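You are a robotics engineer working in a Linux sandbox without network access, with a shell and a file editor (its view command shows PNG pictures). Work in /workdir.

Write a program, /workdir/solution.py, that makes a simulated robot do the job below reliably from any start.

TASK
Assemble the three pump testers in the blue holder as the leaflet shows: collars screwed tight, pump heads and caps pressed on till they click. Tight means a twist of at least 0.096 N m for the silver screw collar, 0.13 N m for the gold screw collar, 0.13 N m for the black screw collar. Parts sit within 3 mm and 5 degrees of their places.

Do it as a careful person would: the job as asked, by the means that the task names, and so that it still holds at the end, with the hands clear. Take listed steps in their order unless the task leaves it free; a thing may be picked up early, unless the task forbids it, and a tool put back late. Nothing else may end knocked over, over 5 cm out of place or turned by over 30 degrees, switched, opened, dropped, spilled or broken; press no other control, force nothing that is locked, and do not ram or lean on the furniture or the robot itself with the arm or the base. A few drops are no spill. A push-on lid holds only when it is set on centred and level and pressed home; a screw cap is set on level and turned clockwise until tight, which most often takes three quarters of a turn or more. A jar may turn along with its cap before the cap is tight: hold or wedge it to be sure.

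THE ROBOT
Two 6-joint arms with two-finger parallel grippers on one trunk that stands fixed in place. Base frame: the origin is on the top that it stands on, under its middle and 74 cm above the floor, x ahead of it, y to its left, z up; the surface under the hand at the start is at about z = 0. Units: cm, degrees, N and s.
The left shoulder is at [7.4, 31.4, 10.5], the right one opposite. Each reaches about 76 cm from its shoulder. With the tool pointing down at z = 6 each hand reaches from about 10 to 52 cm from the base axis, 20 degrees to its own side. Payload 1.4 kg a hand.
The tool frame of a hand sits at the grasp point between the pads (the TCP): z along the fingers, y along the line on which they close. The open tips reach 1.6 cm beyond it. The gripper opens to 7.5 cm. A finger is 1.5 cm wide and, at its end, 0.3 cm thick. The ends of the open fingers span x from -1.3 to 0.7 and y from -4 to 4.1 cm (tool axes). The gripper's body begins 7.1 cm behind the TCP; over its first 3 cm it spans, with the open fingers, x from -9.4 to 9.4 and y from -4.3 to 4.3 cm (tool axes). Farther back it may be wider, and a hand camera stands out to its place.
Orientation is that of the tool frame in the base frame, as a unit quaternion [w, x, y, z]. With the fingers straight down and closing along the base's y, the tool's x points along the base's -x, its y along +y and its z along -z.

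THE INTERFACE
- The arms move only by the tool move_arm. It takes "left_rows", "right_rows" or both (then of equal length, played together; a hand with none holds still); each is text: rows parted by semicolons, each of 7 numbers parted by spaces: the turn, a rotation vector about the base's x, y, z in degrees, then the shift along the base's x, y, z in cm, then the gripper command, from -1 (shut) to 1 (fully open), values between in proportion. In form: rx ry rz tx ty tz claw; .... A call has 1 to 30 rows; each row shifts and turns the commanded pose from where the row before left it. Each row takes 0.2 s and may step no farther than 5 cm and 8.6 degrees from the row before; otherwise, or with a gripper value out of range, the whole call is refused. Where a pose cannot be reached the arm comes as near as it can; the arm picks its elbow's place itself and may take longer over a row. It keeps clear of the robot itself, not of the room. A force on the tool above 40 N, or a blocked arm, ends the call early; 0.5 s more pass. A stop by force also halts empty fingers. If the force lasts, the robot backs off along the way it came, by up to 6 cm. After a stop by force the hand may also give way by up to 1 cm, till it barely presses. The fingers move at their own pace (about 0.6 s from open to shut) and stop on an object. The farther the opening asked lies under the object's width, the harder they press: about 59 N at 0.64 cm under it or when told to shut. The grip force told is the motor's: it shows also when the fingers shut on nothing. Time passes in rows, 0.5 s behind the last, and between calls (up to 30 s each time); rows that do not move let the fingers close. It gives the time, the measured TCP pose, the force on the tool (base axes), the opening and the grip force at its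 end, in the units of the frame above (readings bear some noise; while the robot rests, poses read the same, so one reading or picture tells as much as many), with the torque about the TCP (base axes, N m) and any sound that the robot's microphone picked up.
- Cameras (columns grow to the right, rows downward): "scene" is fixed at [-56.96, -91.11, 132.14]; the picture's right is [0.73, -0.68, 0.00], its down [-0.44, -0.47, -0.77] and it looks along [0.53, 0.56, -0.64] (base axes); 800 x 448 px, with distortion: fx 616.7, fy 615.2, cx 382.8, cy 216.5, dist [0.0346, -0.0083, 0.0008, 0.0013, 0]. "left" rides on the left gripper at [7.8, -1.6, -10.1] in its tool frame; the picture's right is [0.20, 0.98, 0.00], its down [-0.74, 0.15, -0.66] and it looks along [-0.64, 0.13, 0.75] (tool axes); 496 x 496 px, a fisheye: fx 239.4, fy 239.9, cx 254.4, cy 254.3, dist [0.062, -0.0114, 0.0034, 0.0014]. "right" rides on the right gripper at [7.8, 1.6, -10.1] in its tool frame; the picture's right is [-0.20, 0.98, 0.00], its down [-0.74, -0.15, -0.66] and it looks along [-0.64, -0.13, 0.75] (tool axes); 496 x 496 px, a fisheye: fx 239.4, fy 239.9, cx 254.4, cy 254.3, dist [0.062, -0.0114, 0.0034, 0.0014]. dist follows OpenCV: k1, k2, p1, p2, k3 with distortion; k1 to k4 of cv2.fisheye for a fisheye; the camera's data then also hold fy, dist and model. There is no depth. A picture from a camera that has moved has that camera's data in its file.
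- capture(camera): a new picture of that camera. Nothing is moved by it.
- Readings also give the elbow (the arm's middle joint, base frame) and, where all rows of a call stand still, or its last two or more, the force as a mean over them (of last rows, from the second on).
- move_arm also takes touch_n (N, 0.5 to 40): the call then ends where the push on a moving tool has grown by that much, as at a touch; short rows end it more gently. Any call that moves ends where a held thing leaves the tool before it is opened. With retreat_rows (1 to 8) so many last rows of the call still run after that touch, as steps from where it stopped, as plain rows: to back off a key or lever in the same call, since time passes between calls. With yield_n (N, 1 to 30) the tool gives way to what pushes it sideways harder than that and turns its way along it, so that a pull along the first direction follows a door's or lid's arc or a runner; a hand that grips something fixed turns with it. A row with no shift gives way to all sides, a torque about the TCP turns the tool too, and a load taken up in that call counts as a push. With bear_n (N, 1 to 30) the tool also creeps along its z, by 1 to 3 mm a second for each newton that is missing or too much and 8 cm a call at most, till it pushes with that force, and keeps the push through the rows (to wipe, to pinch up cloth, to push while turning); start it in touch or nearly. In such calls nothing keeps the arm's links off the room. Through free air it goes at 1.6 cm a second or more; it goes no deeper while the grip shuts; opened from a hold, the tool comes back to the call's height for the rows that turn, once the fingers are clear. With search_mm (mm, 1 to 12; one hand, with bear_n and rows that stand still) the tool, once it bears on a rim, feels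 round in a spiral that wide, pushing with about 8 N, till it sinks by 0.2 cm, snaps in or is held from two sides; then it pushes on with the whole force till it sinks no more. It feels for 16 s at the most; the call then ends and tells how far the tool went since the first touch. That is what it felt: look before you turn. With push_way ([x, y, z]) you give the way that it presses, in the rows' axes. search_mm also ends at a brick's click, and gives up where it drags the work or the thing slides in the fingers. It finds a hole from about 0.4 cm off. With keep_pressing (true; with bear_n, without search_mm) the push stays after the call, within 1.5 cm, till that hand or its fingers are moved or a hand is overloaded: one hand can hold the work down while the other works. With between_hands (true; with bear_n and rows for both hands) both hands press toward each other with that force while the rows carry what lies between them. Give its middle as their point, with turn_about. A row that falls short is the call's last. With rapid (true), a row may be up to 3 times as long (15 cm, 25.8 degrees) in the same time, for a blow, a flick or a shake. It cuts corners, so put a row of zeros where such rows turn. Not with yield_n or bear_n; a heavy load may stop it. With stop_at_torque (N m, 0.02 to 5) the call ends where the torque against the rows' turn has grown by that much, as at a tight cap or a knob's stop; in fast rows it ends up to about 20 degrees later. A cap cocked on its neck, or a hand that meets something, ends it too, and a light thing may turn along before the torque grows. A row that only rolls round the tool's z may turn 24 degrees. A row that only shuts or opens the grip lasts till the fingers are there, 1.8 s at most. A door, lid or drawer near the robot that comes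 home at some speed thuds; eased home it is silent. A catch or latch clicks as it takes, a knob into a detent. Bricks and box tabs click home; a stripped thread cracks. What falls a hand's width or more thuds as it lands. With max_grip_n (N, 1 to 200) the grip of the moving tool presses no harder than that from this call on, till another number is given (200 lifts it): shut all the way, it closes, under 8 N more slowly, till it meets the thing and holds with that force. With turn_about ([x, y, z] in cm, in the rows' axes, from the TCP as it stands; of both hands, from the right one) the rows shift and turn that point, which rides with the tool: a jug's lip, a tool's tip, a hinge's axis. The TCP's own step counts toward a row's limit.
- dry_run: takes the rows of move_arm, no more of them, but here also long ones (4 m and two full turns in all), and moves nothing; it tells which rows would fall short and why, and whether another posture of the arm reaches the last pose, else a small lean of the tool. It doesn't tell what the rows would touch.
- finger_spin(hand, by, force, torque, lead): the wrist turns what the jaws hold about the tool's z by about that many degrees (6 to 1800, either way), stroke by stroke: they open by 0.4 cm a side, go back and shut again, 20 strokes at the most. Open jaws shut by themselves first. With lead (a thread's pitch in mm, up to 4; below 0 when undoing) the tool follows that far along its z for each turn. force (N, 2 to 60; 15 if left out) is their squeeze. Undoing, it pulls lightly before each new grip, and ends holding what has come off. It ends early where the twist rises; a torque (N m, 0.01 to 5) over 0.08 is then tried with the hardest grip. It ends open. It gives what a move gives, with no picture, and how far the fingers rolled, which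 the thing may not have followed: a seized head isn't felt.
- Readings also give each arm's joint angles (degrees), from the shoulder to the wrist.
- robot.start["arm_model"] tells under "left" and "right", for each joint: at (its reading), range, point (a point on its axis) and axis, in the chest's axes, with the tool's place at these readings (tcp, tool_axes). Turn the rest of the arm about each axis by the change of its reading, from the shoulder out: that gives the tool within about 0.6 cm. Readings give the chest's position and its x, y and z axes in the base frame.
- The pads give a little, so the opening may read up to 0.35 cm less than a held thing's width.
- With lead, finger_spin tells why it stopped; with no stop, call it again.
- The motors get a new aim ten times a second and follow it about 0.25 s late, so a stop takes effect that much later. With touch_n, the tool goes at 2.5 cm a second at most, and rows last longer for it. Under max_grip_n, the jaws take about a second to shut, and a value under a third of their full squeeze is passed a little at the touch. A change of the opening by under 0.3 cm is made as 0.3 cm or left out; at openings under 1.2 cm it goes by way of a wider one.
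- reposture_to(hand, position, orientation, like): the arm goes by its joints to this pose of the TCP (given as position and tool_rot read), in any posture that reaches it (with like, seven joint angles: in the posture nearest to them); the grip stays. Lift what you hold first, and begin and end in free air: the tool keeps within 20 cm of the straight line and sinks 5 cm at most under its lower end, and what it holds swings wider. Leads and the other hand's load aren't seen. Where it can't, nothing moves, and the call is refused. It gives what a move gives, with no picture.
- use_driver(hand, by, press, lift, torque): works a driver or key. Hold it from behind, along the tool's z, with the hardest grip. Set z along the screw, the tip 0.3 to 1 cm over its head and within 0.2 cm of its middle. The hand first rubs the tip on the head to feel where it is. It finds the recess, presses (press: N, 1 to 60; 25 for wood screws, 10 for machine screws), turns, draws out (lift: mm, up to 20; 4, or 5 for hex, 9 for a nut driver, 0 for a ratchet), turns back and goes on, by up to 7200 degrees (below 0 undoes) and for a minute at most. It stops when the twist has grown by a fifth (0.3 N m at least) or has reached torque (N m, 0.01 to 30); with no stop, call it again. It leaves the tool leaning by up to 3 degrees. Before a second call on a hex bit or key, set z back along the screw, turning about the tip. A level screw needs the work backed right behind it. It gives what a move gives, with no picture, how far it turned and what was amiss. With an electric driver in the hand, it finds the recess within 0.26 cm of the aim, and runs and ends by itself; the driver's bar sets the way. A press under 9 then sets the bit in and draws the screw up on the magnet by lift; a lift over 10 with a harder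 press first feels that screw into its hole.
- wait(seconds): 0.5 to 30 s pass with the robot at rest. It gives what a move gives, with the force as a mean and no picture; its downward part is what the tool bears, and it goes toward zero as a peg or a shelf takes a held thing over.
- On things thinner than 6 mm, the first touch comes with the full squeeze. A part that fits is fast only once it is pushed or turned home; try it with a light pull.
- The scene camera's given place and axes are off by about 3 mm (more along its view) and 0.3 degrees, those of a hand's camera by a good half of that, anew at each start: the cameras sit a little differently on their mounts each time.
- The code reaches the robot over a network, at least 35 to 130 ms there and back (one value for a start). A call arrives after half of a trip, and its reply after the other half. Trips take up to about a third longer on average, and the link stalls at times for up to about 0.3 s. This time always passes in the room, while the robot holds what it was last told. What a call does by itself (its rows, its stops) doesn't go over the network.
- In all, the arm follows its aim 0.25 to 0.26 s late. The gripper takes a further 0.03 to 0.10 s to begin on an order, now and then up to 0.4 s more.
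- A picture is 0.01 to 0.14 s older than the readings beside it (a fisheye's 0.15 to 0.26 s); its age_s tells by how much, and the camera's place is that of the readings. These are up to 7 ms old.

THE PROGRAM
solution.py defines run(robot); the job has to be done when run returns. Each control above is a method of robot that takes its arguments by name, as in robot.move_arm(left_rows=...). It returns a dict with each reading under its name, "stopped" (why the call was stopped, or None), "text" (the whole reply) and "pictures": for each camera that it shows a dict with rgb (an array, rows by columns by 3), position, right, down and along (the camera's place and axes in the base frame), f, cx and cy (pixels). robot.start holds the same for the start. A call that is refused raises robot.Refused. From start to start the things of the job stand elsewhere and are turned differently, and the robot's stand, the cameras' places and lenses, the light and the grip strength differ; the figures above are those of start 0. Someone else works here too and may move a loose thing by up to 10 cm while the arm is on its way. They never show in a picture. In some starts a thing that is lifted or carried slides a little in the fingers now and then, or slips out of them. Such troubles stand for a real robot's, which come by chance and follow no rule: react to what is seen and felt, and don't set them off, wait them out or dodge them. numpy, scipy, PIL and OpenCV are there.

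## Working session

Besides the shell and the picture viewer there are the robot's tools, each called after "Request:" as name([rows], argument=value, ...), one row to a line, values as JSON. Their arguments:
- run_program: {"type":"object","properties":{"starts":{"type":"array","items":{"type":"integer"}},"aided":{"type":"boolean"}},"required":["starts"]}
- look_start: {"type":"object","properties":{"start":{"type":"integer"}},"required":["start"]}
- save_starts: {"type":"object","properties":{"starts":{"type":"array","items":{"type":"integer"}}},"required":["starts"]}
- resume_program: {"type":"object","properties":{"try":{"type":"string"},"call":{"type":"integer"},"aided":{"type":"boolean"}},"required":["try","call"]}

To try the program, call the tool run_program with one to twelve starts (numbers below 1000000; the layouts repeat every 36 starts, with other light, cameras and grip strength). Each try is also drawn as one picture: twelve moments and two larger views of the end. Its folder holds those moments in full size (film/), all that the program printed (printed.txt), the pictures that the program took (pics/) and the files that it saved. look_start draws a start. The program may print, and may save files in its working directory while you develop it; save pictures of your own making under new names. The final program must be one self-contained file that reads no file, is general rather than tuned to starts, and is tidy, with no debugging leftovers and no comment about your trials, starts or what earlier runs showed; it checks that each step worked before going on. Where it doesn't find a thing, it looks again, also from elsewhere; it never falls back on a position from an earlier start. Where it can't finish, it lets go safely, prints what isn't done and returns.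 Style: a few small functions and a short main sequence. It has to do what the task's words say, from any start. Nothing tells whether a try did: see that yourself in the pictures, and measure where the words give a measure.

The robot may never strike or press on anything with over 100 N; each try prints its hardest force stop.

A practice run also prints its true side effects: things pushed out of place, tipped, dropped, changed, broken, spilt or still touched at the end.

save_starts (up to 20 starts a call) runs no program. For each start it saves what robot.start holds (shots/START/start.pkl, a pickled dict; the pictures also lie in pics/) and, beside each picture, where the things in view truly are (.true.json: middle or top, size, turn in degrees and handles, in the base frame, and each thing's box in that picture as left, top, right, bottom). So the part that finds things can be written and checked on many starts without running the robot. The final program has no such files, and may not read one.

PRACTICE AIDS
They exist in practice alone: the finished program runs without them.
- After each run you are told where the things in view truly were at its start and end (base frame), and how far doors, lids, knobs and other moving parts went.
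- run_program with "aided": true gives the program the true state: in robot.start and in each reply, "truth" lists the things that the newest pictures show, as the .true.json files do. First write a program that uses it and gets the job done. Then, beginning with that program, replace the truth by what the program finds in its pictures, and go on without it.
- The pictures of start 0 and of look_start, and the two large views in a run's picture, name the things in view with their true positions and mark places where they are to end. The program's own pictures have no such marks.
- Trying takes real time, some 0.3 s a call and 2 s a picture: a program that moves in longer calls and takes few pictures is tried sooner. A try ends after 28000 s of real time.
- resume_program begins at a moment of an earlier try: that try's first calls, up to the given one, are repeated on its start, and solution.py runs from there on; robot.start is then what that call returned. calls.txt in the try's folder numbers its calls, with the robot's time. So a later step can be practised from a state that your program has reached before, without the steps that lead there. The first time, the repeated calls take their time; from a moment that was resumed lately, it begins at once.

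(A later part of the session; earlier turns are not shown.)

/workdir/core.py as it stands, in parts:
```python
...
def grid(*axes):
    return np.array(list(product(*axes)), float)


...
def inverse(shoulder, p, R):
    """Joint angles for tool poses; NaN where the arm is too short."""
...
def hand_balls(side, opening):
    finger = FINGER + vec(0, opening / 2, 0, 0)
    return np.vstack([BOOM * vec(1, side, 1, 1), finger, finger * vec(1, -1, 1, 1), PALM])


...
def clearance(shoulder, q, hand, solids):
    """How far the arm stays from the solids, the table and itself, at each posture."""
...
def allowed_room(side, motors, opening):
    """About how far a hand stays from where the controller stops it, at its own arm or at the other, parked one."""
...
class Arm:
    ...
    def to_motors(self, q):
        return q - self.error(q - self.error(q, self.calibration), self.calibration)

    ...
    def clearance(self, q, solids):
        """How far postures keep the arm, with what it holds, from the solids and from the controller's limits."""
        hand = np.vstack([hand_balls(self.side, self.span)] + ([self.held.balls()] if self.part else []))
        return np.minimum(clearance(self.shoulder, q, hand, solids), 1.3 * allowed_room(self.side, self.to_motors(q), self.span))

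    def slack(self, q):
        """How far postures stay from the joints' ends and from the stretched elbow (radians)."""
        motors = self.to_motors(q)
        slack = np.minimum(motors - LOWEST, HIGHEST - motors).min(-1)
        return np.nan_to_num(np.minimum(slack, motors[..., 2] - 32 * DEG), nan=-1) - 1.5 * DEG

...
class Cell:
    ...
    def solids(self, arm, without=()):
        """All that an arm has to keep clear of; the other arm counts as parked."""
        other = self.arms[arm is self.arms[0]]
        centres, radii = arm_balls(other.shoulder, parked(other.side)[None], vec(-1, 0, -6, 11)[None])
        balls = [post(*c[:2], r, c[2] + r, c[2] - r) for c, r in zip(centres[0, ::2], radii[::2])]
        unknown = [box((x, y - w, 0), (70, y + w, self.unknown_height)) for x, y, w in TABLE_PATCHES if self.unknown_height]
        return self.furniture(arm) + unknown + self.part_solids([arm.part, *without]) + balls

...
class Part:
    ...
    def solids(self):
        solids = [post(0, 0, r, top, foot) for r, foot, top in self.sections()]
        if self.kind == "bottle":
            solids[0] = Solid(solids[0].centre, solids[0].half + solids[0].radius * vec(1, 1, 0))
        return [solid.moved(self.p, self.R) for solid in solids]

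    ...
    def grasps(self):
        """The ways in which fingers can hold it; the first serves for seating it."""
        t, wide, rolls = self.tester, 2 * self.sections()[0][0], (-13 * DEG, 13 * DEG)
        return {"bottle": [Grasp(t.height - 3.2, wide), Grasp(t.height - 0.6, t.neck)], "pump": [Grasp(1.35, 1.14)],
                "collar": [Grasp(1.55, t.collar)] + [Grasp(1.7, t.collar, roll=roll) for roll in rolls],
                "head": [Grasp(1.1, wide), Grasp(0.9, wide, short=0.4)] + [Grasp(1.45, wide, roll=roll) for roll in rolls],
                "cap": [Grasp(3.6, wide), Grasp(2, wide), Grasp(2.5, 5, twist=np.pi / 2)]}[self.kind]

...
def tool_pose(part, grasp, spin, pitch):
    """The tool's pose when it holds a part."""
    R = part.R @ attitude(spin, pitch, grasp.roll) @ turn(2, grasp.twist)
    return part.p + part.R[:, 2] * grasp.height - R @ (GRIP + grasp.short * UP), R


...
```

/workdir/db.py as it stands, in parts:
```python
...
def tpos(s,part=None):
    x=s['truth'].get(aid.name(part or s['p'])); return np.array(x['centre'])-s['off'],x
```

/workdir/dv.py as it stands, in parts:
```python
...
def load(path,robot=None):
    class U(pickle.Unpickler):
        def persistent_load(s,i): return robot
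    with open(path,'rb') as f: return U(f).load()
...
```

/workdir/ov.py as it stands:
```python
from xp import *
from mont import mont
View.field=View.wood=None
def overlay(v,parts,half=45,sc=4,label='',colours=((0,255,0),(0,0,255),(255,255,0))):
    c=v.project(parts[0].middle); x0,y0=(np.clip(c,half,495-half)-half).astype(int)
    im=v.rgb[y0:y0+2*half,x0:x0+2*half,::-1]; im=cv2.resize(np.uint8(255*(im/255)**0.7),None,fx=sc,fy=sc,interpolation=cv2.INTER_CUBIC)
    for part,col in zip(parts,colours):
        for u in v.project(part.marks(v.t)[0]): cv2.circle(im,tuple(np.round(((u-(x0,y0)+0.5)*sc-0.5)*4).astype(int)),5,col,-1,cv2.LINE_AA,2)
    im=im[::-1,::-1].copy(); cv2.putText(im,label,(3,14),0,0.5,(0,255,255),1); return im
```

```bash
cd /workdir && cat src/c_cell.py | sed -n 1,140p; cat db.py; grep "leave" runs/038_start98/trace.txt | awk '{print $6,$7,$8,$9,$10}' | sed 's/np.int64//g' | awk '{print $1,$2,$3}' | sort | uniq -c; grep "leave" runs/038_start98/trace.txt | head -5
```

```text
# ---------------------------------------------------------------- the work station

@dataclass(frozen=True)
class Tester:
    """Sizes of the parts of one tester, and where its pocket and its pump are."""
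    bottle: str
    colour: str
    pump: str
    pocket_y: float
    rack_y: float
    width: float
    height: float
    pump_length: float
    neck: float
    collar: float
    head: float
    twist: float


TESTERS = (Tester("serum", "silver", "short", 8.5, 25, 3.0, 8.2, 9.9, 1.8, 2.45, 1.5, 0.096),
           Tester("foundation", "gold", "medium", 0.0, 37, 3.5, 9.2, 10.9, 2.1, 2.75, 1.65, 0.13),
           Tester("cleanser", "black", "long", -8.5, 31, 4.2, 10.6, 12.3, 2.4, 3.05, 1.8, 0.13))

# The holder's frame lies on the table under its middle pocket; the pump rack is bolted beside it.
HOLDER_TOP, POCKET_FLOOR, RACK_X, RACK_TOP = 3.2, 0.6, 6.4, 10.7
HOLDER_FACE = (-4.83, 3.61, -13.02, 13.02)
HOLDER_MARKS = np.vstack([outline(rectangle(*HOLDER_FACE, HOLDER_TOP), (14, 40, 14, 40))] + [
    outline(rectangle(-s, s, t.pocket_y - s, t.pocket_y + s, HOLDER_TOP), [7] * 4, -1)
    for t in TESTERS for s in [t.width / 2 + 0.04]])
HOLDER_CORNERS = grid(HOLDER_FACE[:2], HOLDER_FACE[2:], (POCKET_FLOOR, HOLDER_TOP))
LEAN = turn(1, 30 * DEG)
LEAFLET = [Solid(vec(7.6, 0, 13.2), vec(0.3, 21, 15.3), 0, LEAN), box((0, -21, 0), (19.3, 21, 0.4)),
           box((9, -13, 0), (17, 13, 14))]
STATION = [box((-4.87, -13, 0), (3.66, 13, HOLDER_TOP)), box((-4.87, -15.3, 0), (3.66, 15.3, 0.3)),
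           box((-3.6, -14.9, 0), (2.4, 14.9, 0.8)), box((4.3, 21.4, 9.5), (8.5, 40.6, RACK_TOP)),
           box((4.4, 21.9, 0), (8.4, 22.8, 10)), box((4.4, 39.2, 0), (8.4, 40.1, 10)),
           box((4.1, 19.7, 0), (8.6, 42.3, 0.3)), box((5.6, 20, 0), (7.2, 42, 0.8)),
           Solid(vec(21.1, 23, 13.2), vec(0.3, 21, 15.3), 0, LEAN.T), box((9.3, 2, 0), (28.6, 44, 0.25))]
STATION += [Solid(vec(16.2, y, 10), vec(1.8, 0.3, 10.6), 0, turn(1, 0.26)) for y in (10.4, 35.6)]
IRONING_BOARD = [box((-10, 60.5, 0), (28, 120, 14.5)), box((-4, 76, 0), (30, 88, 29))]
LEEWAY = 0.25  # by how much a hold may come closer to things than their rough shapes allow
TABLE_PATCHES = (21, 0, 99), (2, 0, 15), (2, 70, 25), (2, -70, 25)  # near edge, middle and half width


class Cell:
    """What the robot knows: its arms, what stands fixed on the table, and the parts."""

    def __init__(self, robot):
        self.robot = robot
        self.arms = [Arm(robot, name) for name in SIDE]
        self.holder, self.leaflet, self.stand = None, None, np.zeros(3)  # poses (x, y, yaw) on the table
        self.parts, self.views = [], []
        self.tried = []  # rows (part's name, arm, tool's place, tool's axes) of the holds used so far
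        self.leeway = LEEWAY
        self.unknown_height = 11  # how high things whose place is not known may stand on the table

    def frame(self, holder=None):
        x, y, yaw = self.holder if holder is None else holder
        return vec(x, y, 0), turn(2, yaw)

    def furniture(self, arm=None):
        """What stands fixed, but for the arm's own column; a leaflet not found yet counts wherever it may be."""
        solids = [solid.moved(*self.frame(self.stand)) for solid in STAND]
        solids += [solid.moved(*self.frame()) for solid in STATION + IRONING_BOARD]
        solids += [post(*other.shoulder[:2], COLUMN, 0.5 if other is arm else 14) for other in self.arms]
        leaflets = [self.leaflet] if self.leaflet is not None else [vec(34.5, self.holder[1] - y, 0) for y in (20, 29)]
        return solids + [solid.moved(*self.frame(leaflet)) for leaflet in leaflets for solid in LEAFLET]

    def solids(self, arm, without=()):
        """All that an arm has to keep clear of; the other arm counts as parked."""
        other = self.arms[arm is self.arms[0]]
        centres, radii = arm_balls(other.shoulder, parked(other.side)[None], vec(-1, 0, -6, 11)[None])
        balls = [post(*c[:2], r, c[2] + r, c[2] - r) for c, r in zip(centres[0, ::2], radii[::2])]
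        unknown = [box((x, y - w, 0), (70, y + w, self.unknown_height)) for x, y, w in TABLE_PATCHES if self.unknown_height]
        return self.furniture(arm) + unknown + self.part_solids([arm.part, *without]) + balls

    def part_solids(self, without=()):
        return [solid for part in self.parts if part.p is not None and part not in without for solid in part.solids()]

    def go(self, arm, p, R):
        """Parks the other arm and takes this one to a pose."""
        self.park(self.arms[arm is self.arms[0]])
        arm.travel(p, R, self.solids(arm))

    def park(self, arm):
        if not arm.is_parked:
            arm.travel(*forward(arm.shoulder, parked(arm.side)), self.solids(arm))


def top_view(view, image, xs, ys, z):
    """An image as seen from above on the level plane z; rows go with x and columns with y."""
    return sample(image, view.project(np.stack(np.broadcast_arrays(xs[:, None], ys, z), -1)))


def find_holder(cell):
    """Leans the arms back, which lifts them off the table, and looks round for the holder's blue top."""
    xs, ys = np.arange(10, 50, 0.25), np.arange(-55, 55, 0.25)
    blue = np.zeros((len(xs), len(ys)), np.float32)
    for arm in cell.arms:
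        arm.swing(arm.aim - vec(0, 28, 0, 0, 0, 0) * DEG)
    for bearing in (-40, -10, 20):
        for arm in cell.arms:
            arm.swing(vec(bearing * arm.side, -42, 120, 55, 90, 0) * DEG)
            view = arm.look()
            blue = np.maximum(blue, top_view(view, np.float32(blueness(view.rgb) > 0.08), xs, ys, 2.6))
        cover = cv2.blur(blue, (104, 36))
        i, j = np.unravel_index(cv2.GaussianBlur(cover, (0, 0), 3).argmax(), cover.shape)
        if cover[i, j] > 0.6:
            cell.holder = vec(xs[i] + 0.6, ys[j], 0)
            break
    for arm in cell.arms:
        arm.swing(parked(arm.side))
    if cell.holder is None:
        raise Hopeless("the blue holder is not to be seen")


def in_camera(marks, R, t):
    return (marks - np.array([t, np.zeros(3), np.zeros(3)])) @ R


def nudged(view, x):
    return view.R @ exp(x[:3]), view.t + x[3:]


def fit_blue_patch(cell, view, sigma):
    """Nudges a view's pose till the holder's outline covers the blue patch in the picture."""
    p, R = cell.frame()
    _, labels, stats, middles = cv2.connectedComponentsWithStats(np.uint8(cv2.blur(blueness(view.rgb), (3, 3)) > 0.1))
    if len(stats) < 2:
        return np.zeros(6)
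    best = 1 + np.argmax(stats[1:, 4] / (1 + (norm(middles[1:] - view.project(p + 3 * UP)) / 50) ** 2))
    border = max(cv2.findContours(np.uint8(labels == best), cv2.RETR_EXTERNAL, cv2.CHAIN_APPROX_NONE)[0], key=len)
    rays = view.rays(border[::4, 0])

    def outside(x):
        Rc, t = nudged(view, x)
        corners = unit((HOLDER_CORNERS @ R.T + p - t) @ Rc)
        hull = corners[cv2.convexHull(np.float32(corners[:, :2] / corners[:, 2:]), returnPoints=False)[:, 0]]
"""load the recorded shots of a traced run"""
import pickle,cv2,glob
from ov import *
import tr as _tr
import importlib,core
def load(run,callers=None):
    out=[]
    files=sorted((f for f in glob.glob(f'runs/{run}/pics/*.png') if '/000_' not in f),key=lambda f:int(f.split('/')[-1].split('_')[0]))
    S=pickle.load(open(f'runs/{run}/shots.pkl','rb')); files=files[len(files)-len(S):]
    for s,f in zip(S,files):
        assert f.endswith(s['arm']+'.png'); f=[f]
        if callers and s['caller'] not in callers: continue
        s['cell']=cell=_tr.unlight(s['cell']); v=View.__new__(View); v.__dict__.update(s['view']); del v.n
        v.arm=cell.arms[s['arm']=='right']; s['file']=f[0]; s['v']=v; s['run']=run
        s['p']=cell.parts[s['part']] if s['part'] is not None else None
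        out.append(s)
    return out
def pix(s):
    v=s['v']; v.rgb=cv2.imread(s['file'])[...,::-1].astype(np.float32); v.field=v.wood=None; return v
def tpos(s,part=None):
    x=s['truth'].get(aid.name(part or s['p'])); return np.array(x['centre'])-s['off'],x
    164 0 ((0), (0),
      7 0 ((0), (1),
    177 0 ((0), (2),
     38 0 ((1), (0),
     27 0 ((1), (1),
     75 0 ((1), (2),
[878 1378]   leave serum head 0 (np.int64(0), np.int64(0), np.int64(0), np.int64(20))
[879 1378]   leave serum head 0 (np.int64(0), np.int64(0), np.int64(0), np.int64(21))
[880 1378]   leave serum head 0 (np.int64(0), np.int64(0), np.int64(47), np.int64(22))
[881 1378]   leave serum head 0 (np.int64(0), np.int64(0), np.int64(1), np.int64(20))
[882 1378]   leave serum head 0 (np.int64(0), np.int64(0), np.int64(47), np.int64(21))
```

```bash
cd /workdir && cat src/d_parts.py; cat s19.py; cat dv.py
```

```text
# ---------------------------------------------------------------- the parts

KINDS = ("bottle", "pump", "collar", "head", "cap")
NECK_HEIGHT, FLANGE = 1.5, 0.15


def circle(radius, z):
    """Points round a level circle, with its directions there."""
    R = turn(2, np.linspace(0, 2 * np.pi, int(8 * radius) + 8, endpoint=False))
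    return np.stack([radius * R[..., 0] + z * UP, R[..., 1]], 1)


@dataclass(frozen=True)
class Grasp:
    """Where on a part's axis the fingers close and on what width; a twist makes them close along that axis."""
    height: float
    width: float
    twist: float = 0.0
    roll: float = 0.0
    short: float = 0.0  # by how much they stop short, to pinch with their very ends


@dataclass(eq=False)
class Part:
    """A part with its pose: z runs up its axis from its seat, x points to its label or nozzle."""
    kind: str
    tester: Tester
    p: np.ndarray = None
    R: np.ndarray = None
    sureness: float = 0.0  # how sure it is which way the labels or the open end face
    missed: tuple = ()  # the places at which it has gone missing, the latest first
    fell: bool = False
    engaged: bool = False  # it is on its thread or half pressed on, and must not be lifted
    turned: float = 0.0  # how far it has been screwed on
    done: bool = False

    def __str__(self):
        return f"{self.tester.bottle} {self.kind}"

    def sections(self):
        """Rows (radius, bottom, top) up the axis; a bottle's first is square."""
        t = self.tester
        return {"bottle": [(t.width / 2, 0, t.height - NECK_HEIGHT), (t.neck / 2, t.height - NECK_HEIGHT, t.height)],
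                "pump": [(0.15, 2.7 - t.pump_length, -2), (0.5, -2, 0), (t.neck / 2 - 0.05, 0, FLANGE),
                         (0.57, FLANGE, 1.5), (0.25, 1.5, 2.7)],
                "collar": [(t.collar / 2 + 0.15, 0, 0.5), (t.collar / 2, 0.5, 1.8)],
                "head": [(t.head / 2, 0, 1.6)],
                "cap": [(t.collar / 2 + 0.22, 0, 5)]}[self.kind]

    def rings(self):
        """Rows (radius, height) of the circles that show on it besides its sections' rims."""
        t, r = self.tester, self.sections()[0][0]
        return {"bottle": [(t.neck / 2 - 0.33, t.height)], "collar": [(0.66, 1.8)],
                "cap": [(r, 0.95), (r - 0.27, 5)]}.get(self.kind, [])

    @property
    def middle(self):
        return self.p + self.R[:, 2] * (self.sections()[0][1] + self.sections()[-1][2]) / 2

    @property
    def on_table(self):
        return self.middle[2] < (self.tester.height / 2 + 0.3 if self.kind == "bottle" else 3)

    def covers(self, points, margin):
        """Which points (in its own frame) lie within it, or less than a margin outside."""
        inside = np.zeros(points.shape[:-1], bool)
        for k, (r, foot, top) in enumerate(self.sections()):
            out = np.abs(points[..., :2]).max(-1) if (self.kind, k) == ("bottle", 0) else norm(points[..., :2])
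            inside |= (out < r + margin) & (points[..., 2] > foot - margin) & (points[..., 2] < top + margin)
        return inside

    def marks(self, eye):
        """Points on the edges that it shows to an eye, and the directions of these edges."""
        eye = (eye - self.p) @ self.R
        rows = [circle(r, z) for r, z in self.rings()]
        for k, (r, foot, top) in enumerate(self.sections()):
            heights = np.linspace(foot, top, int(2 * (top - foot)) + 3)[1:-1]
            if (self.kind, k) == ("bottle", 0):
                rows += [outline(rectangle(-r, r, -r, r, z), [6] * 4)[:, :2] for z in (foot, top)]
                sides = grid((0.05 - r, r - 0.05), (0.05 - r, r - 0.05))
            else:
                rows += [circle(r, foot), circle(r, top)]
                a = np.arctan2(eye[1], eye[0]) + vec(-1, 1) * np.arccos(min(r / norm(eye[:2]), 1))
                sides = r * np.c_[np.cos(a), np.sin(a)]
            rows.append([((*side, z), UP) for side in sides for z in heights])
        points, ways = np.vstack(rows).transpose(1, 0, 2)
        rays = points + np.geomspace(0.1, 9, 14)[:, None, None] * unit(eye - points)
        shown = ~self.covers(rays, -0.02).any(0)
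        return points[shown] @ self.R.T + self.p, ways[shown] @ self.R.T

    def patches(self, eye):
        """Its paints, each with points that show this paint to an eye."""
        t, r = self.tester, self.sections()[0][0]
        rings = {"bottle": [(t.bottle, 0.6 * r, 1), (t.bottle, 0.4 * r, t.height - 1.2)],
                 "pump": [(t.colour, 0.3, 0.8), ("silver", 0.3, -1)],
                 "collar": [(t.colour, 0.65 * r, 0.6), (t.colour, 0.8 * r, 1.6)],
                 "head": [(t.colour, 0.45 * r, 0.6), (t.colour, 0.45 * r, 1.4)],
                 "cap": [(t.colour, r, 0.45), ("silver", 0.6 * r, 2.7)]}[self.kind]
        for paint, radius, z in rings:
            ring = circle(radius, 0)[:, 0] @ self.R.T
            facing = ring[np.argsort(ring @ (self.p - eye))[:7]] if radius == r else ring
            yield paint, self.p + self.R[:, 2] * z + facing

    def stances(self, upset):
        """The ways in which it may rest on the table: as it was laid out, or after a fall."""
        lying = list(turn(2, np.arange(0, 360, 20) * DEG) @ turn(1, (84 if self.kind == "pump" else 90) * DEG))
        standing = list(turn(2, np.arange(0, 90, 15) * DEG)) if self.kind == "bottle" else [np.eye(3)]
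        if not upset:
            return lying if self.kind == "cap" else standing
        return lying + {"bottle": standing, "pump": []}.get(self.kind, standing + [turn(0, np.pi)])

    def resting(self, spot, R):
        """A copy that rests on the table with its middle (a pump: with its flange) over a spot."""
        r, foot, top = np.array(self.sections()).T
        height = np.max(r * norm(R[:2, 2]) - np.minimum(foot * R[2, 2], top * R[2, 2]))
        centre = 0 if self.kind == "pump" else top[-1] / 2
        return Part(self.kind, self.tester, vec(*spot[:2] - R[:2, 2] * centre, height), R)

    def go(self, other):
        self.p, self.R = other.p, other.R

    def lost(self, why, fell=False):
        """Forgets its pose; gives the trouble to raise."""
        self.missed, self.fell, self.p = (self.middle, *self.missed), fell, None
        self.sureness, self.engaged, self.turned, self.done = 0.0, False, 0.0, False
        return Trouble(f"the {self} {why}")

    def placed(self, p, R):
        """A copy, taken from one frame into another."""
        return Part(self.kind, self.tester, p + R @ self.p, R @ self.R)

    def moved(self, motion):
        """A copy, shifted and turned about its middle."""
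        R = exp(motion[3:])
        return Part(self.kind, self.tester, self.middle + motion[:3] + R @ (self.p - self.middle), R @ self.R)

    def solids(self):
        solids = [post(0, 0, r, top, foot) for r, foot, top in self.sections()]
        if self.kind == "bottle":
            solids[0] = Solid(solids[0].centre, solids[0].half + solids[0].radius * vec(1, 1, 0))
        return [solid.moved(self.p, self.R) for solid in solids]

    def balls(self):
        """Balls (x, y, z, radius) that cover it."""
        wide = 1.3 if self.kind == "bottle" else 1
        return np.array([(*self.p + self.R[:, 2] * z, r * wide) for r, foot, top in self.sections()
                         for z in np.linspace(foot + 0.6 * r, top - 0.3 * r, int((top - foot) / 1.2) + 1)])

    def grasps(self):
        """The ways in which fingers can hold it; the first serves for seating it."""
        t, wide, rolls = self.tester, 2 * self.sections()[0][0], (-13 * DEG, 13 * DEG)
        return {"bottle": [Grasp(t.height - 3.2, wide), Grasp(t.height - 0.6, t.neck)], "pump": [Grasp(1.35, 1.14)],
                "collar": [Grasp(1.55, t.collar)] + [Grasp(1.7, t.collar, roll=roll) for roll in rolls],
                "head": [Grasp(1.1, wide), Grasp(0.9, wide, short=0.4)] + [Grasp(1.45, wide, roll=roll) for roll in rolls],
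                "cap": [Grasp(3.6, wide), Grasp(2, wide), Grasp(2.5, 5, twist=np.pi / 2)]}[self.kind]

    def seated(self, cell):
        """A copy at its place in the finished tester."""
        t = self.tester
        mouth = POCKET_FLOOR + t.height
        z = {"bottle": POCKET_FLOOR, "pump": mouth, "collar": mouth - 1.3, "head": mouth + 1.8, "cap": mouth - 0.9}[self.kind]
        p, R = cell.frame()
        return Part(self.kind, t, p + R @ vec(0, t.pocket_y, z), R)

    def gates(self):
        """Rows (height above its seat, free drop below, play) of the edges on which it may catch on its way down."""
        return {"bottle": [(HOLDER_TOP - POCKET_FLOOR, 1.6, 0.18)], "pump": [(self.tester.pump_length - 2.7, 3.8, 0.6), (2, 2, 0.2)],
                "collar": [(2.7, 1.1, 0.5), (1.5, 0.9, 0.18)], "head": [(0.8, 0.7, 0.2)],
                "cap": [(4.3, 1.2, 0.6), (1.45, 1.2, 0.19)]}[self.kind]

    def ledge(self):
        """How far aside of its seat it is sure to land on what stands there, and at what height above the seat."""
        return {"bottle": (0.7, HOLDER_TOP - POCKET_FLOOR), "collar": (self.tester.collar / 2 - 0.05, 3.93),
                "head": (0.6, 0.8), "cap": (self.tester.collar / 2 - 0.1, 4.3)}[self.kind]

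    @property
    def rise(self):
        """How far above this place it is clear of what holds it."""
        seated = {"bottle": 5, "pump": self.tester.pump_length - 1.2, "collar": 5.3, "head": 2.4, "cap": 5.8}[self.kind]
        return 4 if self.on_table and self.kind != "bottle" else seated

    def racked(self, cell):
        """A copy of a pump at its place in the rack."""
        p, R = cell.frame()
        return Part(self.kind, self.tester, p + R @ vec(RACK_X, self.tester.rack_y, RACK_TOP), R)
import db,sys,time
from db import *
np.set_printoptions(precision=2,suppress=True,linewidth=200)
for run in ('038_start98','037_start62'):
    S=load(run); cell=S[-1]['cell']; cell.stand=np.zeros(3); p=[p for p in cell.parts if str(p)=='serum head'][0]
    print(run,p.p,tpos(S[-1],p)[0],S[-1]['off'])
    for o in cell.parts:
        if o is not p and not o.done: o.p=None
    spin,pitch=grid(SPINS,PITCHES).T
    for arm in cell.arms:
      for g in (Grasp(1.1,1.5),Grasp(0.9,1.5,short=0.4),Grasp(1.2,1.5,short=0.55),Grasp(1.45,1.5,roll=0.23),Grasp(1.45,1.5,roll=-0.23),Grasp(1.2,1.5,roll=0.23,short=0.4),Grasp(1.2,1.5,roll=-0.23,short=0.4)):
       for play in (1.2,0.6):
        P,R=tool_pose(p,g,spin,pitch); q=inverse(arm.shoulder,P,R); ok=arm.slack(q)>0
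        if not ok.any(): continue
        q=q[ok]; cl=clearance(arm.shoulder,q,hand_balls(arm.side,1.5+play),cell.solids(arm,[p])); al=allowed_room(arm.side,arm.to_motors(q),1.5+play)
        al=np.where(cl>-0.2,al,-9); k=al.argmax(); print('  ',arm.name,g,play,'%.2f clear %.2f'%(al[k],cl[k]),spin[ok][k]/DEG,pitch[ok][k]/DEG, forward(arm.nominal,arm.to_motors(q[k]))[0]-P[ok][k])
"""dev helpers: spy on the robot, checkpoints"""
import pickle, io, time, os, numpy as np
class Spy:
    def __init__(s, robot):
        s.robot=robot; s.start=robot.start; s.Refused=robot.Refused; s.n=0; s.log=[]; s.truth={}; s.clock=0; s.say=print
        s.note(robot.start)
    def note(s,r):
        t=r.get('truth')
        if t:
            for x in (t['things'] if isinstance(t,dict) else t): s.truth[x['name']]=dict(x,n=s.n)
        if 'clock' in r: s.clock=r['clock']
    def __getattr__(s,name):
        if name.startswith('__'): raise AttributeError(name)
        f=getattr(s.robot,name)
        def call(**k):
            r=f(**k); s.n+=1; s.note(r)
            s.log.append(dict(n=s.n,name=name,args=k,r={a:b for a,b in r.items() if a!='pictures'}))
            if name=='dry_run': 'every row' in r['text'] or s.say('  dry',r['text'][:110])
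            elif name!='capture':
                odd=[l for l in r['text'].split('\n') if l.strip() and not l.startswith(('left_','right_','chest','clock')) and 'joints allow' not in l and not l.startswith('stops so far')]
                if odd or r['stopped']: s.say('  !!','|'.join(odd),'| stopped:',r['stopped'])
            return r
        return call
class P(pickle.Pickler):
    def persistent_id(s,o): return 'robot' if isinstance(o,Spy) else None
    def reducer_override(s,o):
        if isinstance(o,np.ndarray) and o.dtype==np.float32 and o.ndim==3 and o.shape[2]==3 and o.shape[0]>400:
            import cv2
            return unpng,(cv2.imencode('.png',o.astype(np.uint8))[1].tobytes(),)
        return NotImplemented
def unpng(b):
    import cv2
    return cv2.imdecode(np.frombuffer(b,np.uint8),1).astype(np.float32)
def save(obj,path):
    with open(path,'wb') as f: P(f).dump(obj)
def load(path,robot=None):
    class U(pickle.Unpickler):
        def persistent_load(s,i): return robot
    with open(path,'rb') as f: return U(f).load()
def checkpoint(cell,name,**extra):
    r=cell.robot
    save(dict(cell=cell,n=r.n,truth=r.truth,**extra),f'ck_{name}.pkl')
    print(f'CHECKPOINT {name} call {r.n} clock {r.clock}',flush=True)
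def restore(path,robot):
    d=load(path,robot); robot.n=d['n']; robot.truth=d['truth']; return d
def dump(robot): pickle.dump(robot.log,open('log.pkl','wb'))
```

```bash
cd /workdir && python3 - <<'E'
import pickle,collections,re
L=pickle.load(open('runs/038_start98/log.pkl','rb'))
D=[x for x in L if x['name']=='dry_run' and x['n']>870]
print(len(D))
c=collections.Counter()
for x in D:
    t=x['r']['text']; k=list(x['args'])[0]
    c[k,re.sub(r'[\d.]+ (cm|deg)','N',t)[:260]]+=1
for k,v in c.most_common(25): print(v,k)
E
```

```text
495
106 ('left_rows', "left hand would fall short: row 8, 9, 10, 11, 12, 13, 14, 15, 16, 17, 18 (row 8: the arm would meet the robot's body; short by N and Nrees; another posture of the arm reaches the last pose)")
55 ('right_rows', "right hand would fall short: row 8, 9, 10, 11, 12, 13, 14, 15, 16, 17, 18 (row 8: the arm would meet the robot's body; short by N and Nrees; no clear posture reaches the last pose from here)")
54 ('right_rows', "right hand would fall short: row 9, 10, 11, 12, 13, 14, 15, 16, 17, 18 (row 9: the arm would meet the robot's body; short by N and Nrees; no clear posture reaches the last pose from here)")
39 ('left_rows', "left hand would fall short: row 8, 9, 10, 11, 12, 13, 14, 15, 16, 17, 18 (row 8: the arm would meet the robot's body; short by N and Nrees; no clear posture reaches the last pose from here)")
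28 ('left_rows', "left hand would fall short: row 8, 9, 10 (row 8: the arm would meet the robot's body; short by N and Nrees; another posture of the arm reaches the last pose)")
27 ('left_rows', "left hand would fall short: row 8, 9, 10, 11, 12, 13, 14, 17 (row 8: the arm would meet the robot's body; short by N and Nrees; another posture of the arm reaches the last pose)")
12 ('left_rows', "left hand would fall short: row 8, 9, 10, 11, 12, 13, 14, 15, 16, 17, 18 (row 8: the arm would meet the robot's body; short by N and Nrees; no clear posture reaches the last pose from here; it does with the tool turned by [5.0, 14.0, -1.0] degrees about the ba")
11 ('left_rows', "left hand would fall short: row 8 (row 8: the arm would meet the robot's body; short by N and Nrees; another posture of the arm reaches the last pose)")
9 ('left_rows', "left hand would fall short: row 8, 9, 10, 11, 12, 13, 14, 16, 17 (row 8: the arm would meet the robot's body; short by N and Nrees; another posture of the arm reaches the last pose)")
9 ('left_rows', "left hand would fall short: row 8, 9, 10, 11, 12, 13, 14 (row 8: the arm would meet the robot's body; short by N and Nrees; another posture of the arm reaches the last pose)")
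7 ('left_rows', 'every row is in reach')
5 ('left_rows', "left hand would fall short: row 8, 9, 10, 11, 12, 13, 14, 15, 16, 17, 18 (row 8: the arm would meet the robot's body; short by N and Nrees; no clear posture reaches the last pose from here; it does with the tool turned by [-20.0, 22.0, 4.0] degrees about the b")
4 ('left_rows', "left hand would fall short: row 8, 9, 10, 11, 12, 13, 14, 15, 16, 17, 18 (row 8: the arm would meet the robot's body; short by N and Nrees; no clear posture reaches the last pose from here; it does with the tool turned by [-13.0, 6.0, 4.0] degrees about the ba")
4 ('left_rows', "left hand would fall short: row 8, 9, 10, 11, 12, 13, 14, 15, 16, 17, 18 (row 8: the arm would meet the robot's body; short by N and Nrees; no clear posture reaches the last pose from here; it does with the tool turned by [-12.0, 8.0, 4.0] degrees about the ba")
4 ('left_rows', "left hand would fall short: row 8, 9, 10, 11, 12, 13, 14, 15, 16, 17, 18 (row 8: the arm would meet the robot's body; short by N and Nrees; no clear posture reaches the last pose from here; it does with the tool turned by [-11.0, 9.0, 4.0] degrees about the ba")
4 ('left_rows', "left hand would fall short: row 8, 9, 10, 11, 12, 13, 14, 15, 16, 17, 18 (row 8: the arm would meet the robot's body; short by N and Nrees; no clear posture reaches the last pose from here; it does with the tool turned by [-10.0, 11.0, 4.0] degrees about the b")
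4 ('left_rows', "left hand would fall short: row 8, 9, 10, 11, 12, 13, 14, 15, 16, 17, 18 (row 8: the arm would meet the robot's body; short by N and Nrees; no clear posture reaches the last pose from here; it does with the tool turned by [-26.0, 13.0, 6.0] degrees about the b")
4 ('left_rows', "left hand would fall short: row 8, 9, 10, 11, 12, 13, 14, 15, 16, 17, 18 (row 8: the arm would meet the robot's body; short by N and Nrees; no clear posture reaches the last pose from here; it does with the tool turned by [-25.0, 16.0, 6.0] degrees about the b")
4 ('right_rows', "right hand would fall short: row 8, 9, 10, 11, 12, 13, 14, 15, 16, 17, 18 (row 8: the arm would meet the robot's body; short by N and Nrees; no clear posture reaches the last pose from here; it does with the tool turned by [2.0, 23.0, 19.0] degrees about the b")
4 ('right_rows', "right hand would fall short: row 8, 9, 10, 11, 12, 13, 14, 15, 16, 17, 18 (row 8: the arm would meet the robot's body; short by N and Nrees; no clear posture reaches the last pose from here; it does with the tool turned by [0.0, 11.0, 10.0] degrees about the b")
4 ('right_rows', "right hand would fall short: row 8, 9, 10, 11, 12, 13, 14, 15, 16, 17, 18 (row 8: the arm would meet the robot's body; short by N and Nrees; no clear posture reaches the last pose from here; it does with the tool turned by [-2.0, 11.0, 10.0] degrees about the ")
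4 ('right_rows', "right hand would fall short: row 8, 9, 10, 11, 12, 13, 14, 15, 16, 17, 18 (row 8: the arm would meet the robot's body; short by N and Nrees; no clear posture reaches the last pose from here; it does with the tool turned by [15.0, 26.0, 0.0] degrees about the b")
4 ('left_rows', "left hand would fall short: row 8, 9, 10, 11, 12, 13, 14, 15, 16, 17, 18 (row 8: the arm would meet the robot's body; short by N and Nrees; no clear posture reaches the last pose from here; it does with the tool turned by [3.0, 15.0, -1.0] degrees about the ba")
4 ('right_rows', "right hand would fall short: row 8, 9, 10, 11, 12, 13, 14, 15, 16, 17, 18 (row 8: the arm would meet the robot's body; short by N and Nrees; no clear posture reaches the last pose from here; it does with the tool turned by [6.0, 25.0, 16.0] degrees about the b")
4 ('right_rows', "right hand would fall short: row 8, 9, 10, 11, 12, 13, 14, 15, 16, 17, 18 (row 8: the arm would meet the robot's body; short by N and Nrees; no clear posture reaches the last pose from here; it does with the tool turned by [8.0, 13.0, 0.0] degrees about the ba")
```

```bash
cd /workdir && cat > s20.py <<'E'
import db,sys,time
from db import *
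np.set_printoptions(precision=2,suppress=True,linewidth=200)
for run in ('038_start98','037_start62'):
    S=load(run); cell=S[-1]['cell']; cell.stand=np.zeros(3); p=[p for p in cell.parts if str(p)=='serum head'][0]
    print(run,p.p,tpos(S[-1],p)[0],S[-1]['off'])
    for o in cell.parts:
        if o is not p and not o.done: o.p=None
    spin,pitch=grid(SPINS,PITCHES).T
    for arm in cell.arms:
      for g in p.grasps():
       for play in (1.2,0.6):
        P,R=tool_pose(p,g,spin,pitch); q=inverse(arm.shoulder,P,R); ok=(arm.slack(q)>0)&(R[:,2,2]<0.05)&(abs(R[:,2,1])<0.3)
        if not ok.any(): continue
        P,R=P[ok],R[ok]; CL=[];AL=[]
        for z in (0,1,2,3,4):
            q=inverse(arm.shoulder,P+z*UP,R); q=np.nan_to_num(q)
            CL.append(clearance(arm.shoulder,q,hand_balls(arm.side,1.5+play),cell.solids(arm,[p]))); AL.append(allowed_room(arm.side,arm.to_motors(q),1.5+play))
        CL,AL=np.array(CL),np.array(AL)
        for n in (1,3,5):
            al=np.where(CL[:n].min(0)>-0.2,AL[:n].min(0),-9); k=al.argmax(); print('  ',arm.name,p.grasps().index(g),play,n,'al',AL[:,k],'cl',CL[:,k],spin[ok][k]/DEG,round(pitch[ok][k]/DEG))
E
python3 s20.py
```

```text
038_start98 [10.5  24.17  0.  ] [10.7  23.87  0.8 ] [ 0.7  -0.17  0.  ]
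   left 0 1.2 1 al [-0.18 -0.26 -0.53 -0.73 -0.75] cl [0.09 0.28 0.28 0.28 0.28] 7.499999999999999 -20
   left 0 1.2 3 al [-0.19 -0.21 -0.23 -0.3  -0.32] cl [0.22 0.38 0.38 0.38 0.38] 0.0 -20
   left 0 1.2 5 al [-0.21 -0.23 -0.25 -0.27 -0.29] cl [0.09 0.1  0.24 0.4  0.4 ] 0.0 -25
   left 0 0.6 1 al [-0.11 -0.37 -0.82 -1.12 -1.24] cl [-0.05 -0.05 -0.05 -0.05 -0.05] 29.999999999999996 -35
   left 0 0.6 3 al [-0.15 -0.17 -0.19 -0.32 -0.35] cl [0.11 0.44 0.57 0.57 0.57] 7.499999999999999 -25
   left 0 0.6 5 al [-0.2  -0.22 -0.24 -0.26 -0.28] cl [0.09 0.1  0.24 0.61 0.64] 0.0 -25
   left 1 1.2 1 al [-0.03 -0.05 -0.07 -0.2  -0.22] cl [0.   0.37 0.39 0.39 0.39] 7.499999999999999 -25
   left 1 1.2 3 al [-0.03 -0.05 -0.07 -0.2  -0.22] cl [0.   0.37 0.39 0.39 0.39] 7.499999999999999 -25
   left 1 1.2 5 al [-0.04 -0.06 -0.08 -0.1  -0.12] cl [0.02 0.02 0.2  0.5  0.5 ] 0.0 -25
   left 1 0.6 1 al [ 0.09 -0.29 -0.71 -0.98 -1.07] cl [0.07 0.07 0.07 0.07 0.07] 29.999999999999996 -35
   left 1 0.6 3 al [ 0.02  0.   -0.02 -0.2  -0.22] cl [0.   0.37 0.65 0.65 0.65] 7.499999999999999 -25
   left 1 0.6 5 al [-0.03 -0.05 -0.07 -0.09 -0.11] cl [0.02 0.02 0.2  0.62 0.74] 0.0 -25
   left 2 1.2 1 al [-0.12 -0.13 -0.48 -0.79 -0.97] cl [-0.14 -0.86 -1.68 -2.09 -2.05] 14.999999999999998 -30
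   left 2 1.2 3 al [-0.99 -1.01 -1.03 -1.05 -0.95] cl [-0.17 -0.17 -0.17 -0.17 -0.17] 210.0 30
   left 2 1.2 5 al [-0.99 -1.01 -1.03 -1.05 -0.95] cl [-0.17 -0.17 -0.17 -0.17 -0.17] 210.0 30
   left 2 0.6 1 al [-0.03 -0.05 -0.48 -0.79 -0.97] cl [-0.03 -0.86 -1.68 -2.09 -2.05] 14.999999999999998 -30
   left 2 0.6 3 al [-1.16 -1.18 -1.2  -1.21 -1.05] cl [-0.13 -0.13 -0.13  0.11  0.12] 210.0 30
   left 2 0.6 5 al [-1.16 -1.18 -1.2  -1.21 -1.05] cl [-0.13 -0.13 -0.13  0.11  0.12] 210.0 30
   left 3 1.2 1 al [-0.36 -0.65 -0.79 -0.8  -0.66] cl [0.15 0.15 0.15 0.15 0.15] 29.999999999999996 -20
   left 3 1.2 3 al [-0.38 -0.4  -0.42 -0.44 -0.46] cl [-0.15  0.07  0.34  0.34  0.34] 22.5 -25
   left 3 1.2 5 al [-0.38 -0.4  -0.42 -0.44 -0.46] cl [-0.15  0.07  0.34  0.34  0.34] 22.5 -25
   left 3 0.6 1 al [-0.21 -0.23 -0.49 -0.69 -0.73] cl [-0.12 -0.04  0.29  0.38  0.38] 37.5 -40
   left 3 0.6 3 al [-0.25 -0.27 -0.29 -0.31 -0.33] cl [-0.15  0.07  0.52  0.63  0.63] 22.5 -25
   left 3 0.6 5 al [-0.25 -0.27 -0.29 -0.31 -0.33] cl [-0.15  0.07  0.52  0.63  0.63] 22.5 -25
   right 0 1.2 1 al [0.26 0.25 0.24 0.23 0.38] cl [0.04 0.25 0.25 0.25 0.25] 337.5 -40
   right 0 1.2 3 al [0.26 0.25 0.24 0.23 0.38] cl [0.04 0.25 0.25 0.25 0.25] 337.5 -40
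   right 0 1.2 5 al [0.26 0.25 0.24 0.23 0.38] cl [0.04 0.25 0.25 0.25 0.25] 337.5 -40
   right 0 0.6 1 al [0.38 0.37 0.36 0.35 0.48] cl [0.15 0.25 0.25 0.25 0.25] 337.5 -40
   right 0 0.6 3 al [0.38 0.37 0.36 0.35 0.48] cl [0.15 0.25 0.25 0.25 0.25] 337.5 -40
   right 0 0.6 5 al [0.38 0.37 0.36 0.35 0.48] cl [0.15 0.25 0.25 0.25 0.25] 337.5 -40
   right 1 1.2 1 al [0.49 0.48 0.47 0.46 0.64] cl [0.29 0.5  0.5  0.5  0.5 ] 337.5 -40
   right 1 1.2 3 al [0.49 0.48 0.47 0.46 0.64] cl [0.29 0.5  0.5  0.5  0.5 ] 337.5 -40
   right 1 1.2 5 al [0.49 0.48 0.47 0.46 0.64] cl [0.29 0.5  0.5  0.5  0.5 ] 337.5 -40
   right 1 0.6 1 al [0.61 0.6  0.59 0.58 0.74] cl [0.3 0.5 0.5 0.5 0.5] 337.5 -40
   right 1 0.6 3 al [0.61 0.6  0.59 0.58 0.74] cl [0.3 0.5 0.5 0.5 0.5] 337.5 -40
   right 1 0.6 5 al [0.61 0.6  0.59 0.58 0.74] cl [0.3 0.5 0.5 0.5 0.5] 337.5 -40
   right 2 1.2 1 al [0.19 0.18 0.17 0.17 0.63] cl [0.4  0.99 0.99 0.99 0.99] 322.5 -40
   right 2 1.2 3 al [0.19 0.18 0.17 0.17 0.63] cl [0.4  0.99 0.99 0.99 0.99] 322.5 -40
   right 2 1.2 5 al [0.19 0.18 0.17 0.17 0.63] cl [0.4  0.99 0.99 0.99 0.99] 322.5 -40
   right 2 0.6 1 al [0.37 0.36 0.36 0.35 0.61] cl [0.4  1.05 1.05 1.05 1.05] 322.5 -40
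   right 2 0.6 3 al [0.37 0.36 0.36 0.35 0.61] cl [0.4  1.05 1.05 1.05 1.05] 322.5 -40
   right 2 0.6 5 al [0.37 0.36 0.36 0.35 0.61] cl [0.4  1.05 1.05 1.05 1.05] 322.5 -40
   right 3 1.2 1 al [0.33 0.32 0.31 0.3  0.49] cl [0.26 0.54 0.54 0.54 0.54] 345.0 -40
   right 3 1.2 3 al [0.33 0.32 0.31 0.3  0.49] cl [0.26 0.54 0.54 0.54 0.54] 345.0 -40
   right 3 1.2 5 al [0.33 0.32 0.31 0.3  0.49] cl [0.26 0.54 0.54 0.54 0.54] 345.0 -40
   right 3 0.6 1 al [0.41 0.4  0.39 0.38 0.59] cl [0.33 0.68 0.68 0.68 0.69] 345.0 -40
   right 3 0.6 3 al [0.41 0.4  0.39 0.38 0.59] cl [0.33 0.68 0.68 0.68 0.69] 345.0 -40
   right 3 0.6 5 al [0.41 0.4  0.39 0.38 0.59] cl [0.33 0.68 0.68 0.68 0.69] 345.0 -40
037_start62 [10.5  23.92  0.  ] [10.67 23.87  0.8 ] [ 0.73 -0.17  0.  ]
   left 0 1.2 1 al [-0.26 -0.68 -0.96 -1.07 -1.06] cl [0.04 0.1  0.1  0.1  0.1 ] 14.999999999999998 -20
   left 0 1.2 3 al [-0.29 -0.3  -0.32 -0.33 -0.35] cl [0.22 0.6  0.6  0.6  0.6 ] 0.0 -20
   left 0 1.2 5 al [-0.29 -0.3  -0.32 -0.33 -0.35] cl [0.22 0.6  0.6  0.6  0.6 ] 0.0 -20
   left 0 0.6 1 al [-0.2  -0.4  -0.83 -1.12 -1.23] cl [-0.07  0.13  0.13  0.13  0.13] 29.999999999999996 -35
   left 0 0.6 3 al [-0.25 -0.26 -0.28 -0.29 -0.31] cl [0.14 0.66 0.79 0.79 0.79] 7.499999999999999 -25
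   left 0 0.6 5 al [-0.25 -0.26 -0.28 -0.29 -0.31] cl [0.14 0.66 0.79 0.79 0.79] 7.499999999999999 -25
   left 1 1.2 1 al [-0.13 -0.15 -0.16 -0.18 -0.19] cl [0.25 0.6  0.61 0.61 0.61] 7.499999999999999 -25
   left 1 1.2 3 al [-0.13 -0.15 -0.16 -0.18 -0.19] cl [0.25 0.6  0.61 0.61 0.61] 7.499999999999999 -25
   left 1 1.2 5 al [-0.13 -0.15 -0.16 -0.18 -0.19] cl [0.25 0.6  0.61 0.61 0.61] 7.499999999999999 -25
   left 1 0.6 1 al [-0.01 -0.32 -0.73 -0.99 -1.08] cl [0.08 0.24 0.24 0.24 0.24] 29.999999999999996 -35
   left 1 0.6 3 al [-0.08 -0.09 -0.11 -0.16 -0.18] cl [0.25 0.6  0.87 0.87 0.87] 7.499999999999999 -25
   left 1 0.6 5 al [-0.08 -0.09 -0.11 -0.16 -0.18] cl [0.25 0.6  0.87 0.87 0.87] 7.499999999999999 -25
   left 2 1.2 1 al [-0.41 -0.42 -0.43 -0.55 -0.8 ] cl [-0.02 -1.08 -1.82 -2.18 -2.1 ] 22.5 -40
   left 2 1.2 3 al [-1.06 -1.08 -1.09 -1.11 -1.02] cl [0.05 0.05 0.05 0.05 0.05] 210.0 30
   left 2 1.2 5 al [-1.06 -1.08 -1.09 -1.11 -1.02] cl [0.05 0.05 0.05 0.05 0.05] 210.0 30
   left 2 0.6 1 al [-0.08 -0.62 -1.04 -1.3  -1.38] cl [-0.08 -0.08 -0.78 -1.1  -1.  ] 14.999999999999998 -25
   left 2 0.6 3 al [-1.19 -1.21 -1.22 -1.25 -1.25] cl [-0.01 -0.01 -0.01  0.2   0.24] 217.5 30
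   left 2 0.6 5 al [-1.19 -1.21 -1.22 -1.25 -1.25] cl [-0.01 -0.01 -0.01  0.2   0.24] 217.5 30
   left 3 1.2 1 al [-0.4  -0.86 -1.16 -1.29 -1.29] cl [-0.17 -0.17 -0.17 -0.17 -0.17] 45.0 -35
   left 3 1.2 3 al [-0.47 -0.48 -0.5  -0.51 -0.53] cl [0.07 0.3  0.57 0.57 0.57] 22.5 -25
   left 3 1.2 5 al [-0.47 -0.48 -0.5  -0.51 -0.53] cl [0.07 0.3  0.57 0.57 0.57] 22.5 -25
   left 3 0.6 1 al [-0.28 -0.57 -0.7  -0.71 -0.57] cl [0.53 0.63 0.63 0.63 0.63] 29.999999999999996 -20
   left 3 0.6 3 al [-0.34 -0.35 -0.37 -0.38 -0.4 ] cl [0.07 0.3  0.73 0.86 0.86] 22.5 -25
   left 3 0.6 5 al [-0.34 -0.35 -0.37 -0.38 -0.4 ] cl [0.07 0.3  0.73 0.86 0.86] 22.5 -25
   right 0 1.2 1 al [0.38 0.37 0.36 0.35 0.42] cl [0.04 0.37 0.37 0.37 0.37] 337.5 -40
   right 0 1.2 3 al [0.38 0.37 0.36 0.35 0.42] cl [0.04 0.37 0.37 0.37 0.37] 337.5 -40
   right 0 1.2 5 al [0.38 0.37 0.36 0.35 0.42] cl [0.04 0.37 0.37 0.37 0.37] 337.5 -40
   right 0 0.6 1 al [0.5  0.49 0.48 0.47 0.53] cl [0.15 0.37 0.37 0.37 0.37] 337.5 -40
   right 0 0.6 3 al [0.5  0.49 0.48 0.47 0.53] cl [0.15 0.37 0.37 0.37 0.37] 337.5 -40
   right 0 0.6 5 al [0.5  0.49 0.48 0.47 0.53] cl [0.15 0.37 0.37 0.37 0.37] 337.5 -40
   right 1 1.2 1 al [0.61 0.6  0.59 0.58 0.68] cl [0.29 0.59 0.62 0.62 0.62] 337.5 -40
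   right 1 1.2 3 al [0.61 0.6  0.59 0.58 0.68] cl [0.29 0.59 0.62 0.62 0.62] 337.5 -40
   right 1 1.2 5 al [0.61 0.6  0.59 0.58 0.68] cl [0.29 0.59 0.62 0.62 0.62] 337.5 -40
   right 1 0.6 1 al [0.73 0.72 0.71 0.71 0.79] cl [0.34 0.59 0.62 0.62 0.62] 337.5 -40
   right 1 0.6 3 al [0.73 0.72 0.71 0.71 0.79] cl [0.34 0.59 0.62 0.62 0.62] 337.5 -40
   right 1 0.6 5 al [0.73 0.72 0.71 0.71 0.79] cl [0.34 0.59 0.62 0.62 0.62] 337.5 -40
   right 2 1.2 1 al [0.32 0.31 0.3  0.3  0.62] cl [0.4  1.21 1.21 1.21 1.21] 322.5 -40
   right 2 1.2 3 al [0.32 0.31 0.3  0.3  0.62] cl [0.4  1.21 1.21 1.21 1.21] 322.5 -40
   right 2 1.2 5 al [0.32 0.31 0.3  0.3  0.62] cl [0.4  1.21 1.21 1.21 1.21] 322.5 -40
   right 2 0.6 1 al [0.5  0.49 0.48 0.48 0.67] cl [0.4  1.27 1.27 1.27 1.27] 322.5 -40
   right 2 0.6 3 al [0.5  0.49 0.48 0.48 0.67] cl [0.4  1.27 1.27 1.27 1.27] 322.5 -40
   right 2 0.6 5 al [0.5  0.49 0.48 0.48 0.67] cl [0.4  1.27 1.27 1.27 1.27] 322.5 -40
   right 3 1.2 1 al [0.45 0.44 0.43 0.43 0.54] cl [0.26 0.77 0.77 0.77 0.77] 345.0 -40
   right 3 1.2 3 al [0.45 0.44 0.43 0.43 0.54] cl [0.26 0.77 0.77 0.77 0.77] 345.0 -40
   right 3 1.2 5 al [0.45 0.44 0.43 0.43 0.54] cl [0.26 0.77 0.77 0.77 0.77] 345.0 -40
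   right 3 0.6 1 al [0.53 0.53 0.52 0.51 0.64] cl [0.33 0.88 0.88 0.88 0.89] 345.0 -40
   right 3 0.6 3 al [0.53 0.53 0.52 0.51 0.64] cl [0.33 0.88 0.88 0.88 0.89] 345.0 -40
   right 3 0.6 5 al [0.53 0.53 0.52 0.51 0.64] cl [0.33 0.88 0.88 0.88 0.89] 345.0 -40
```

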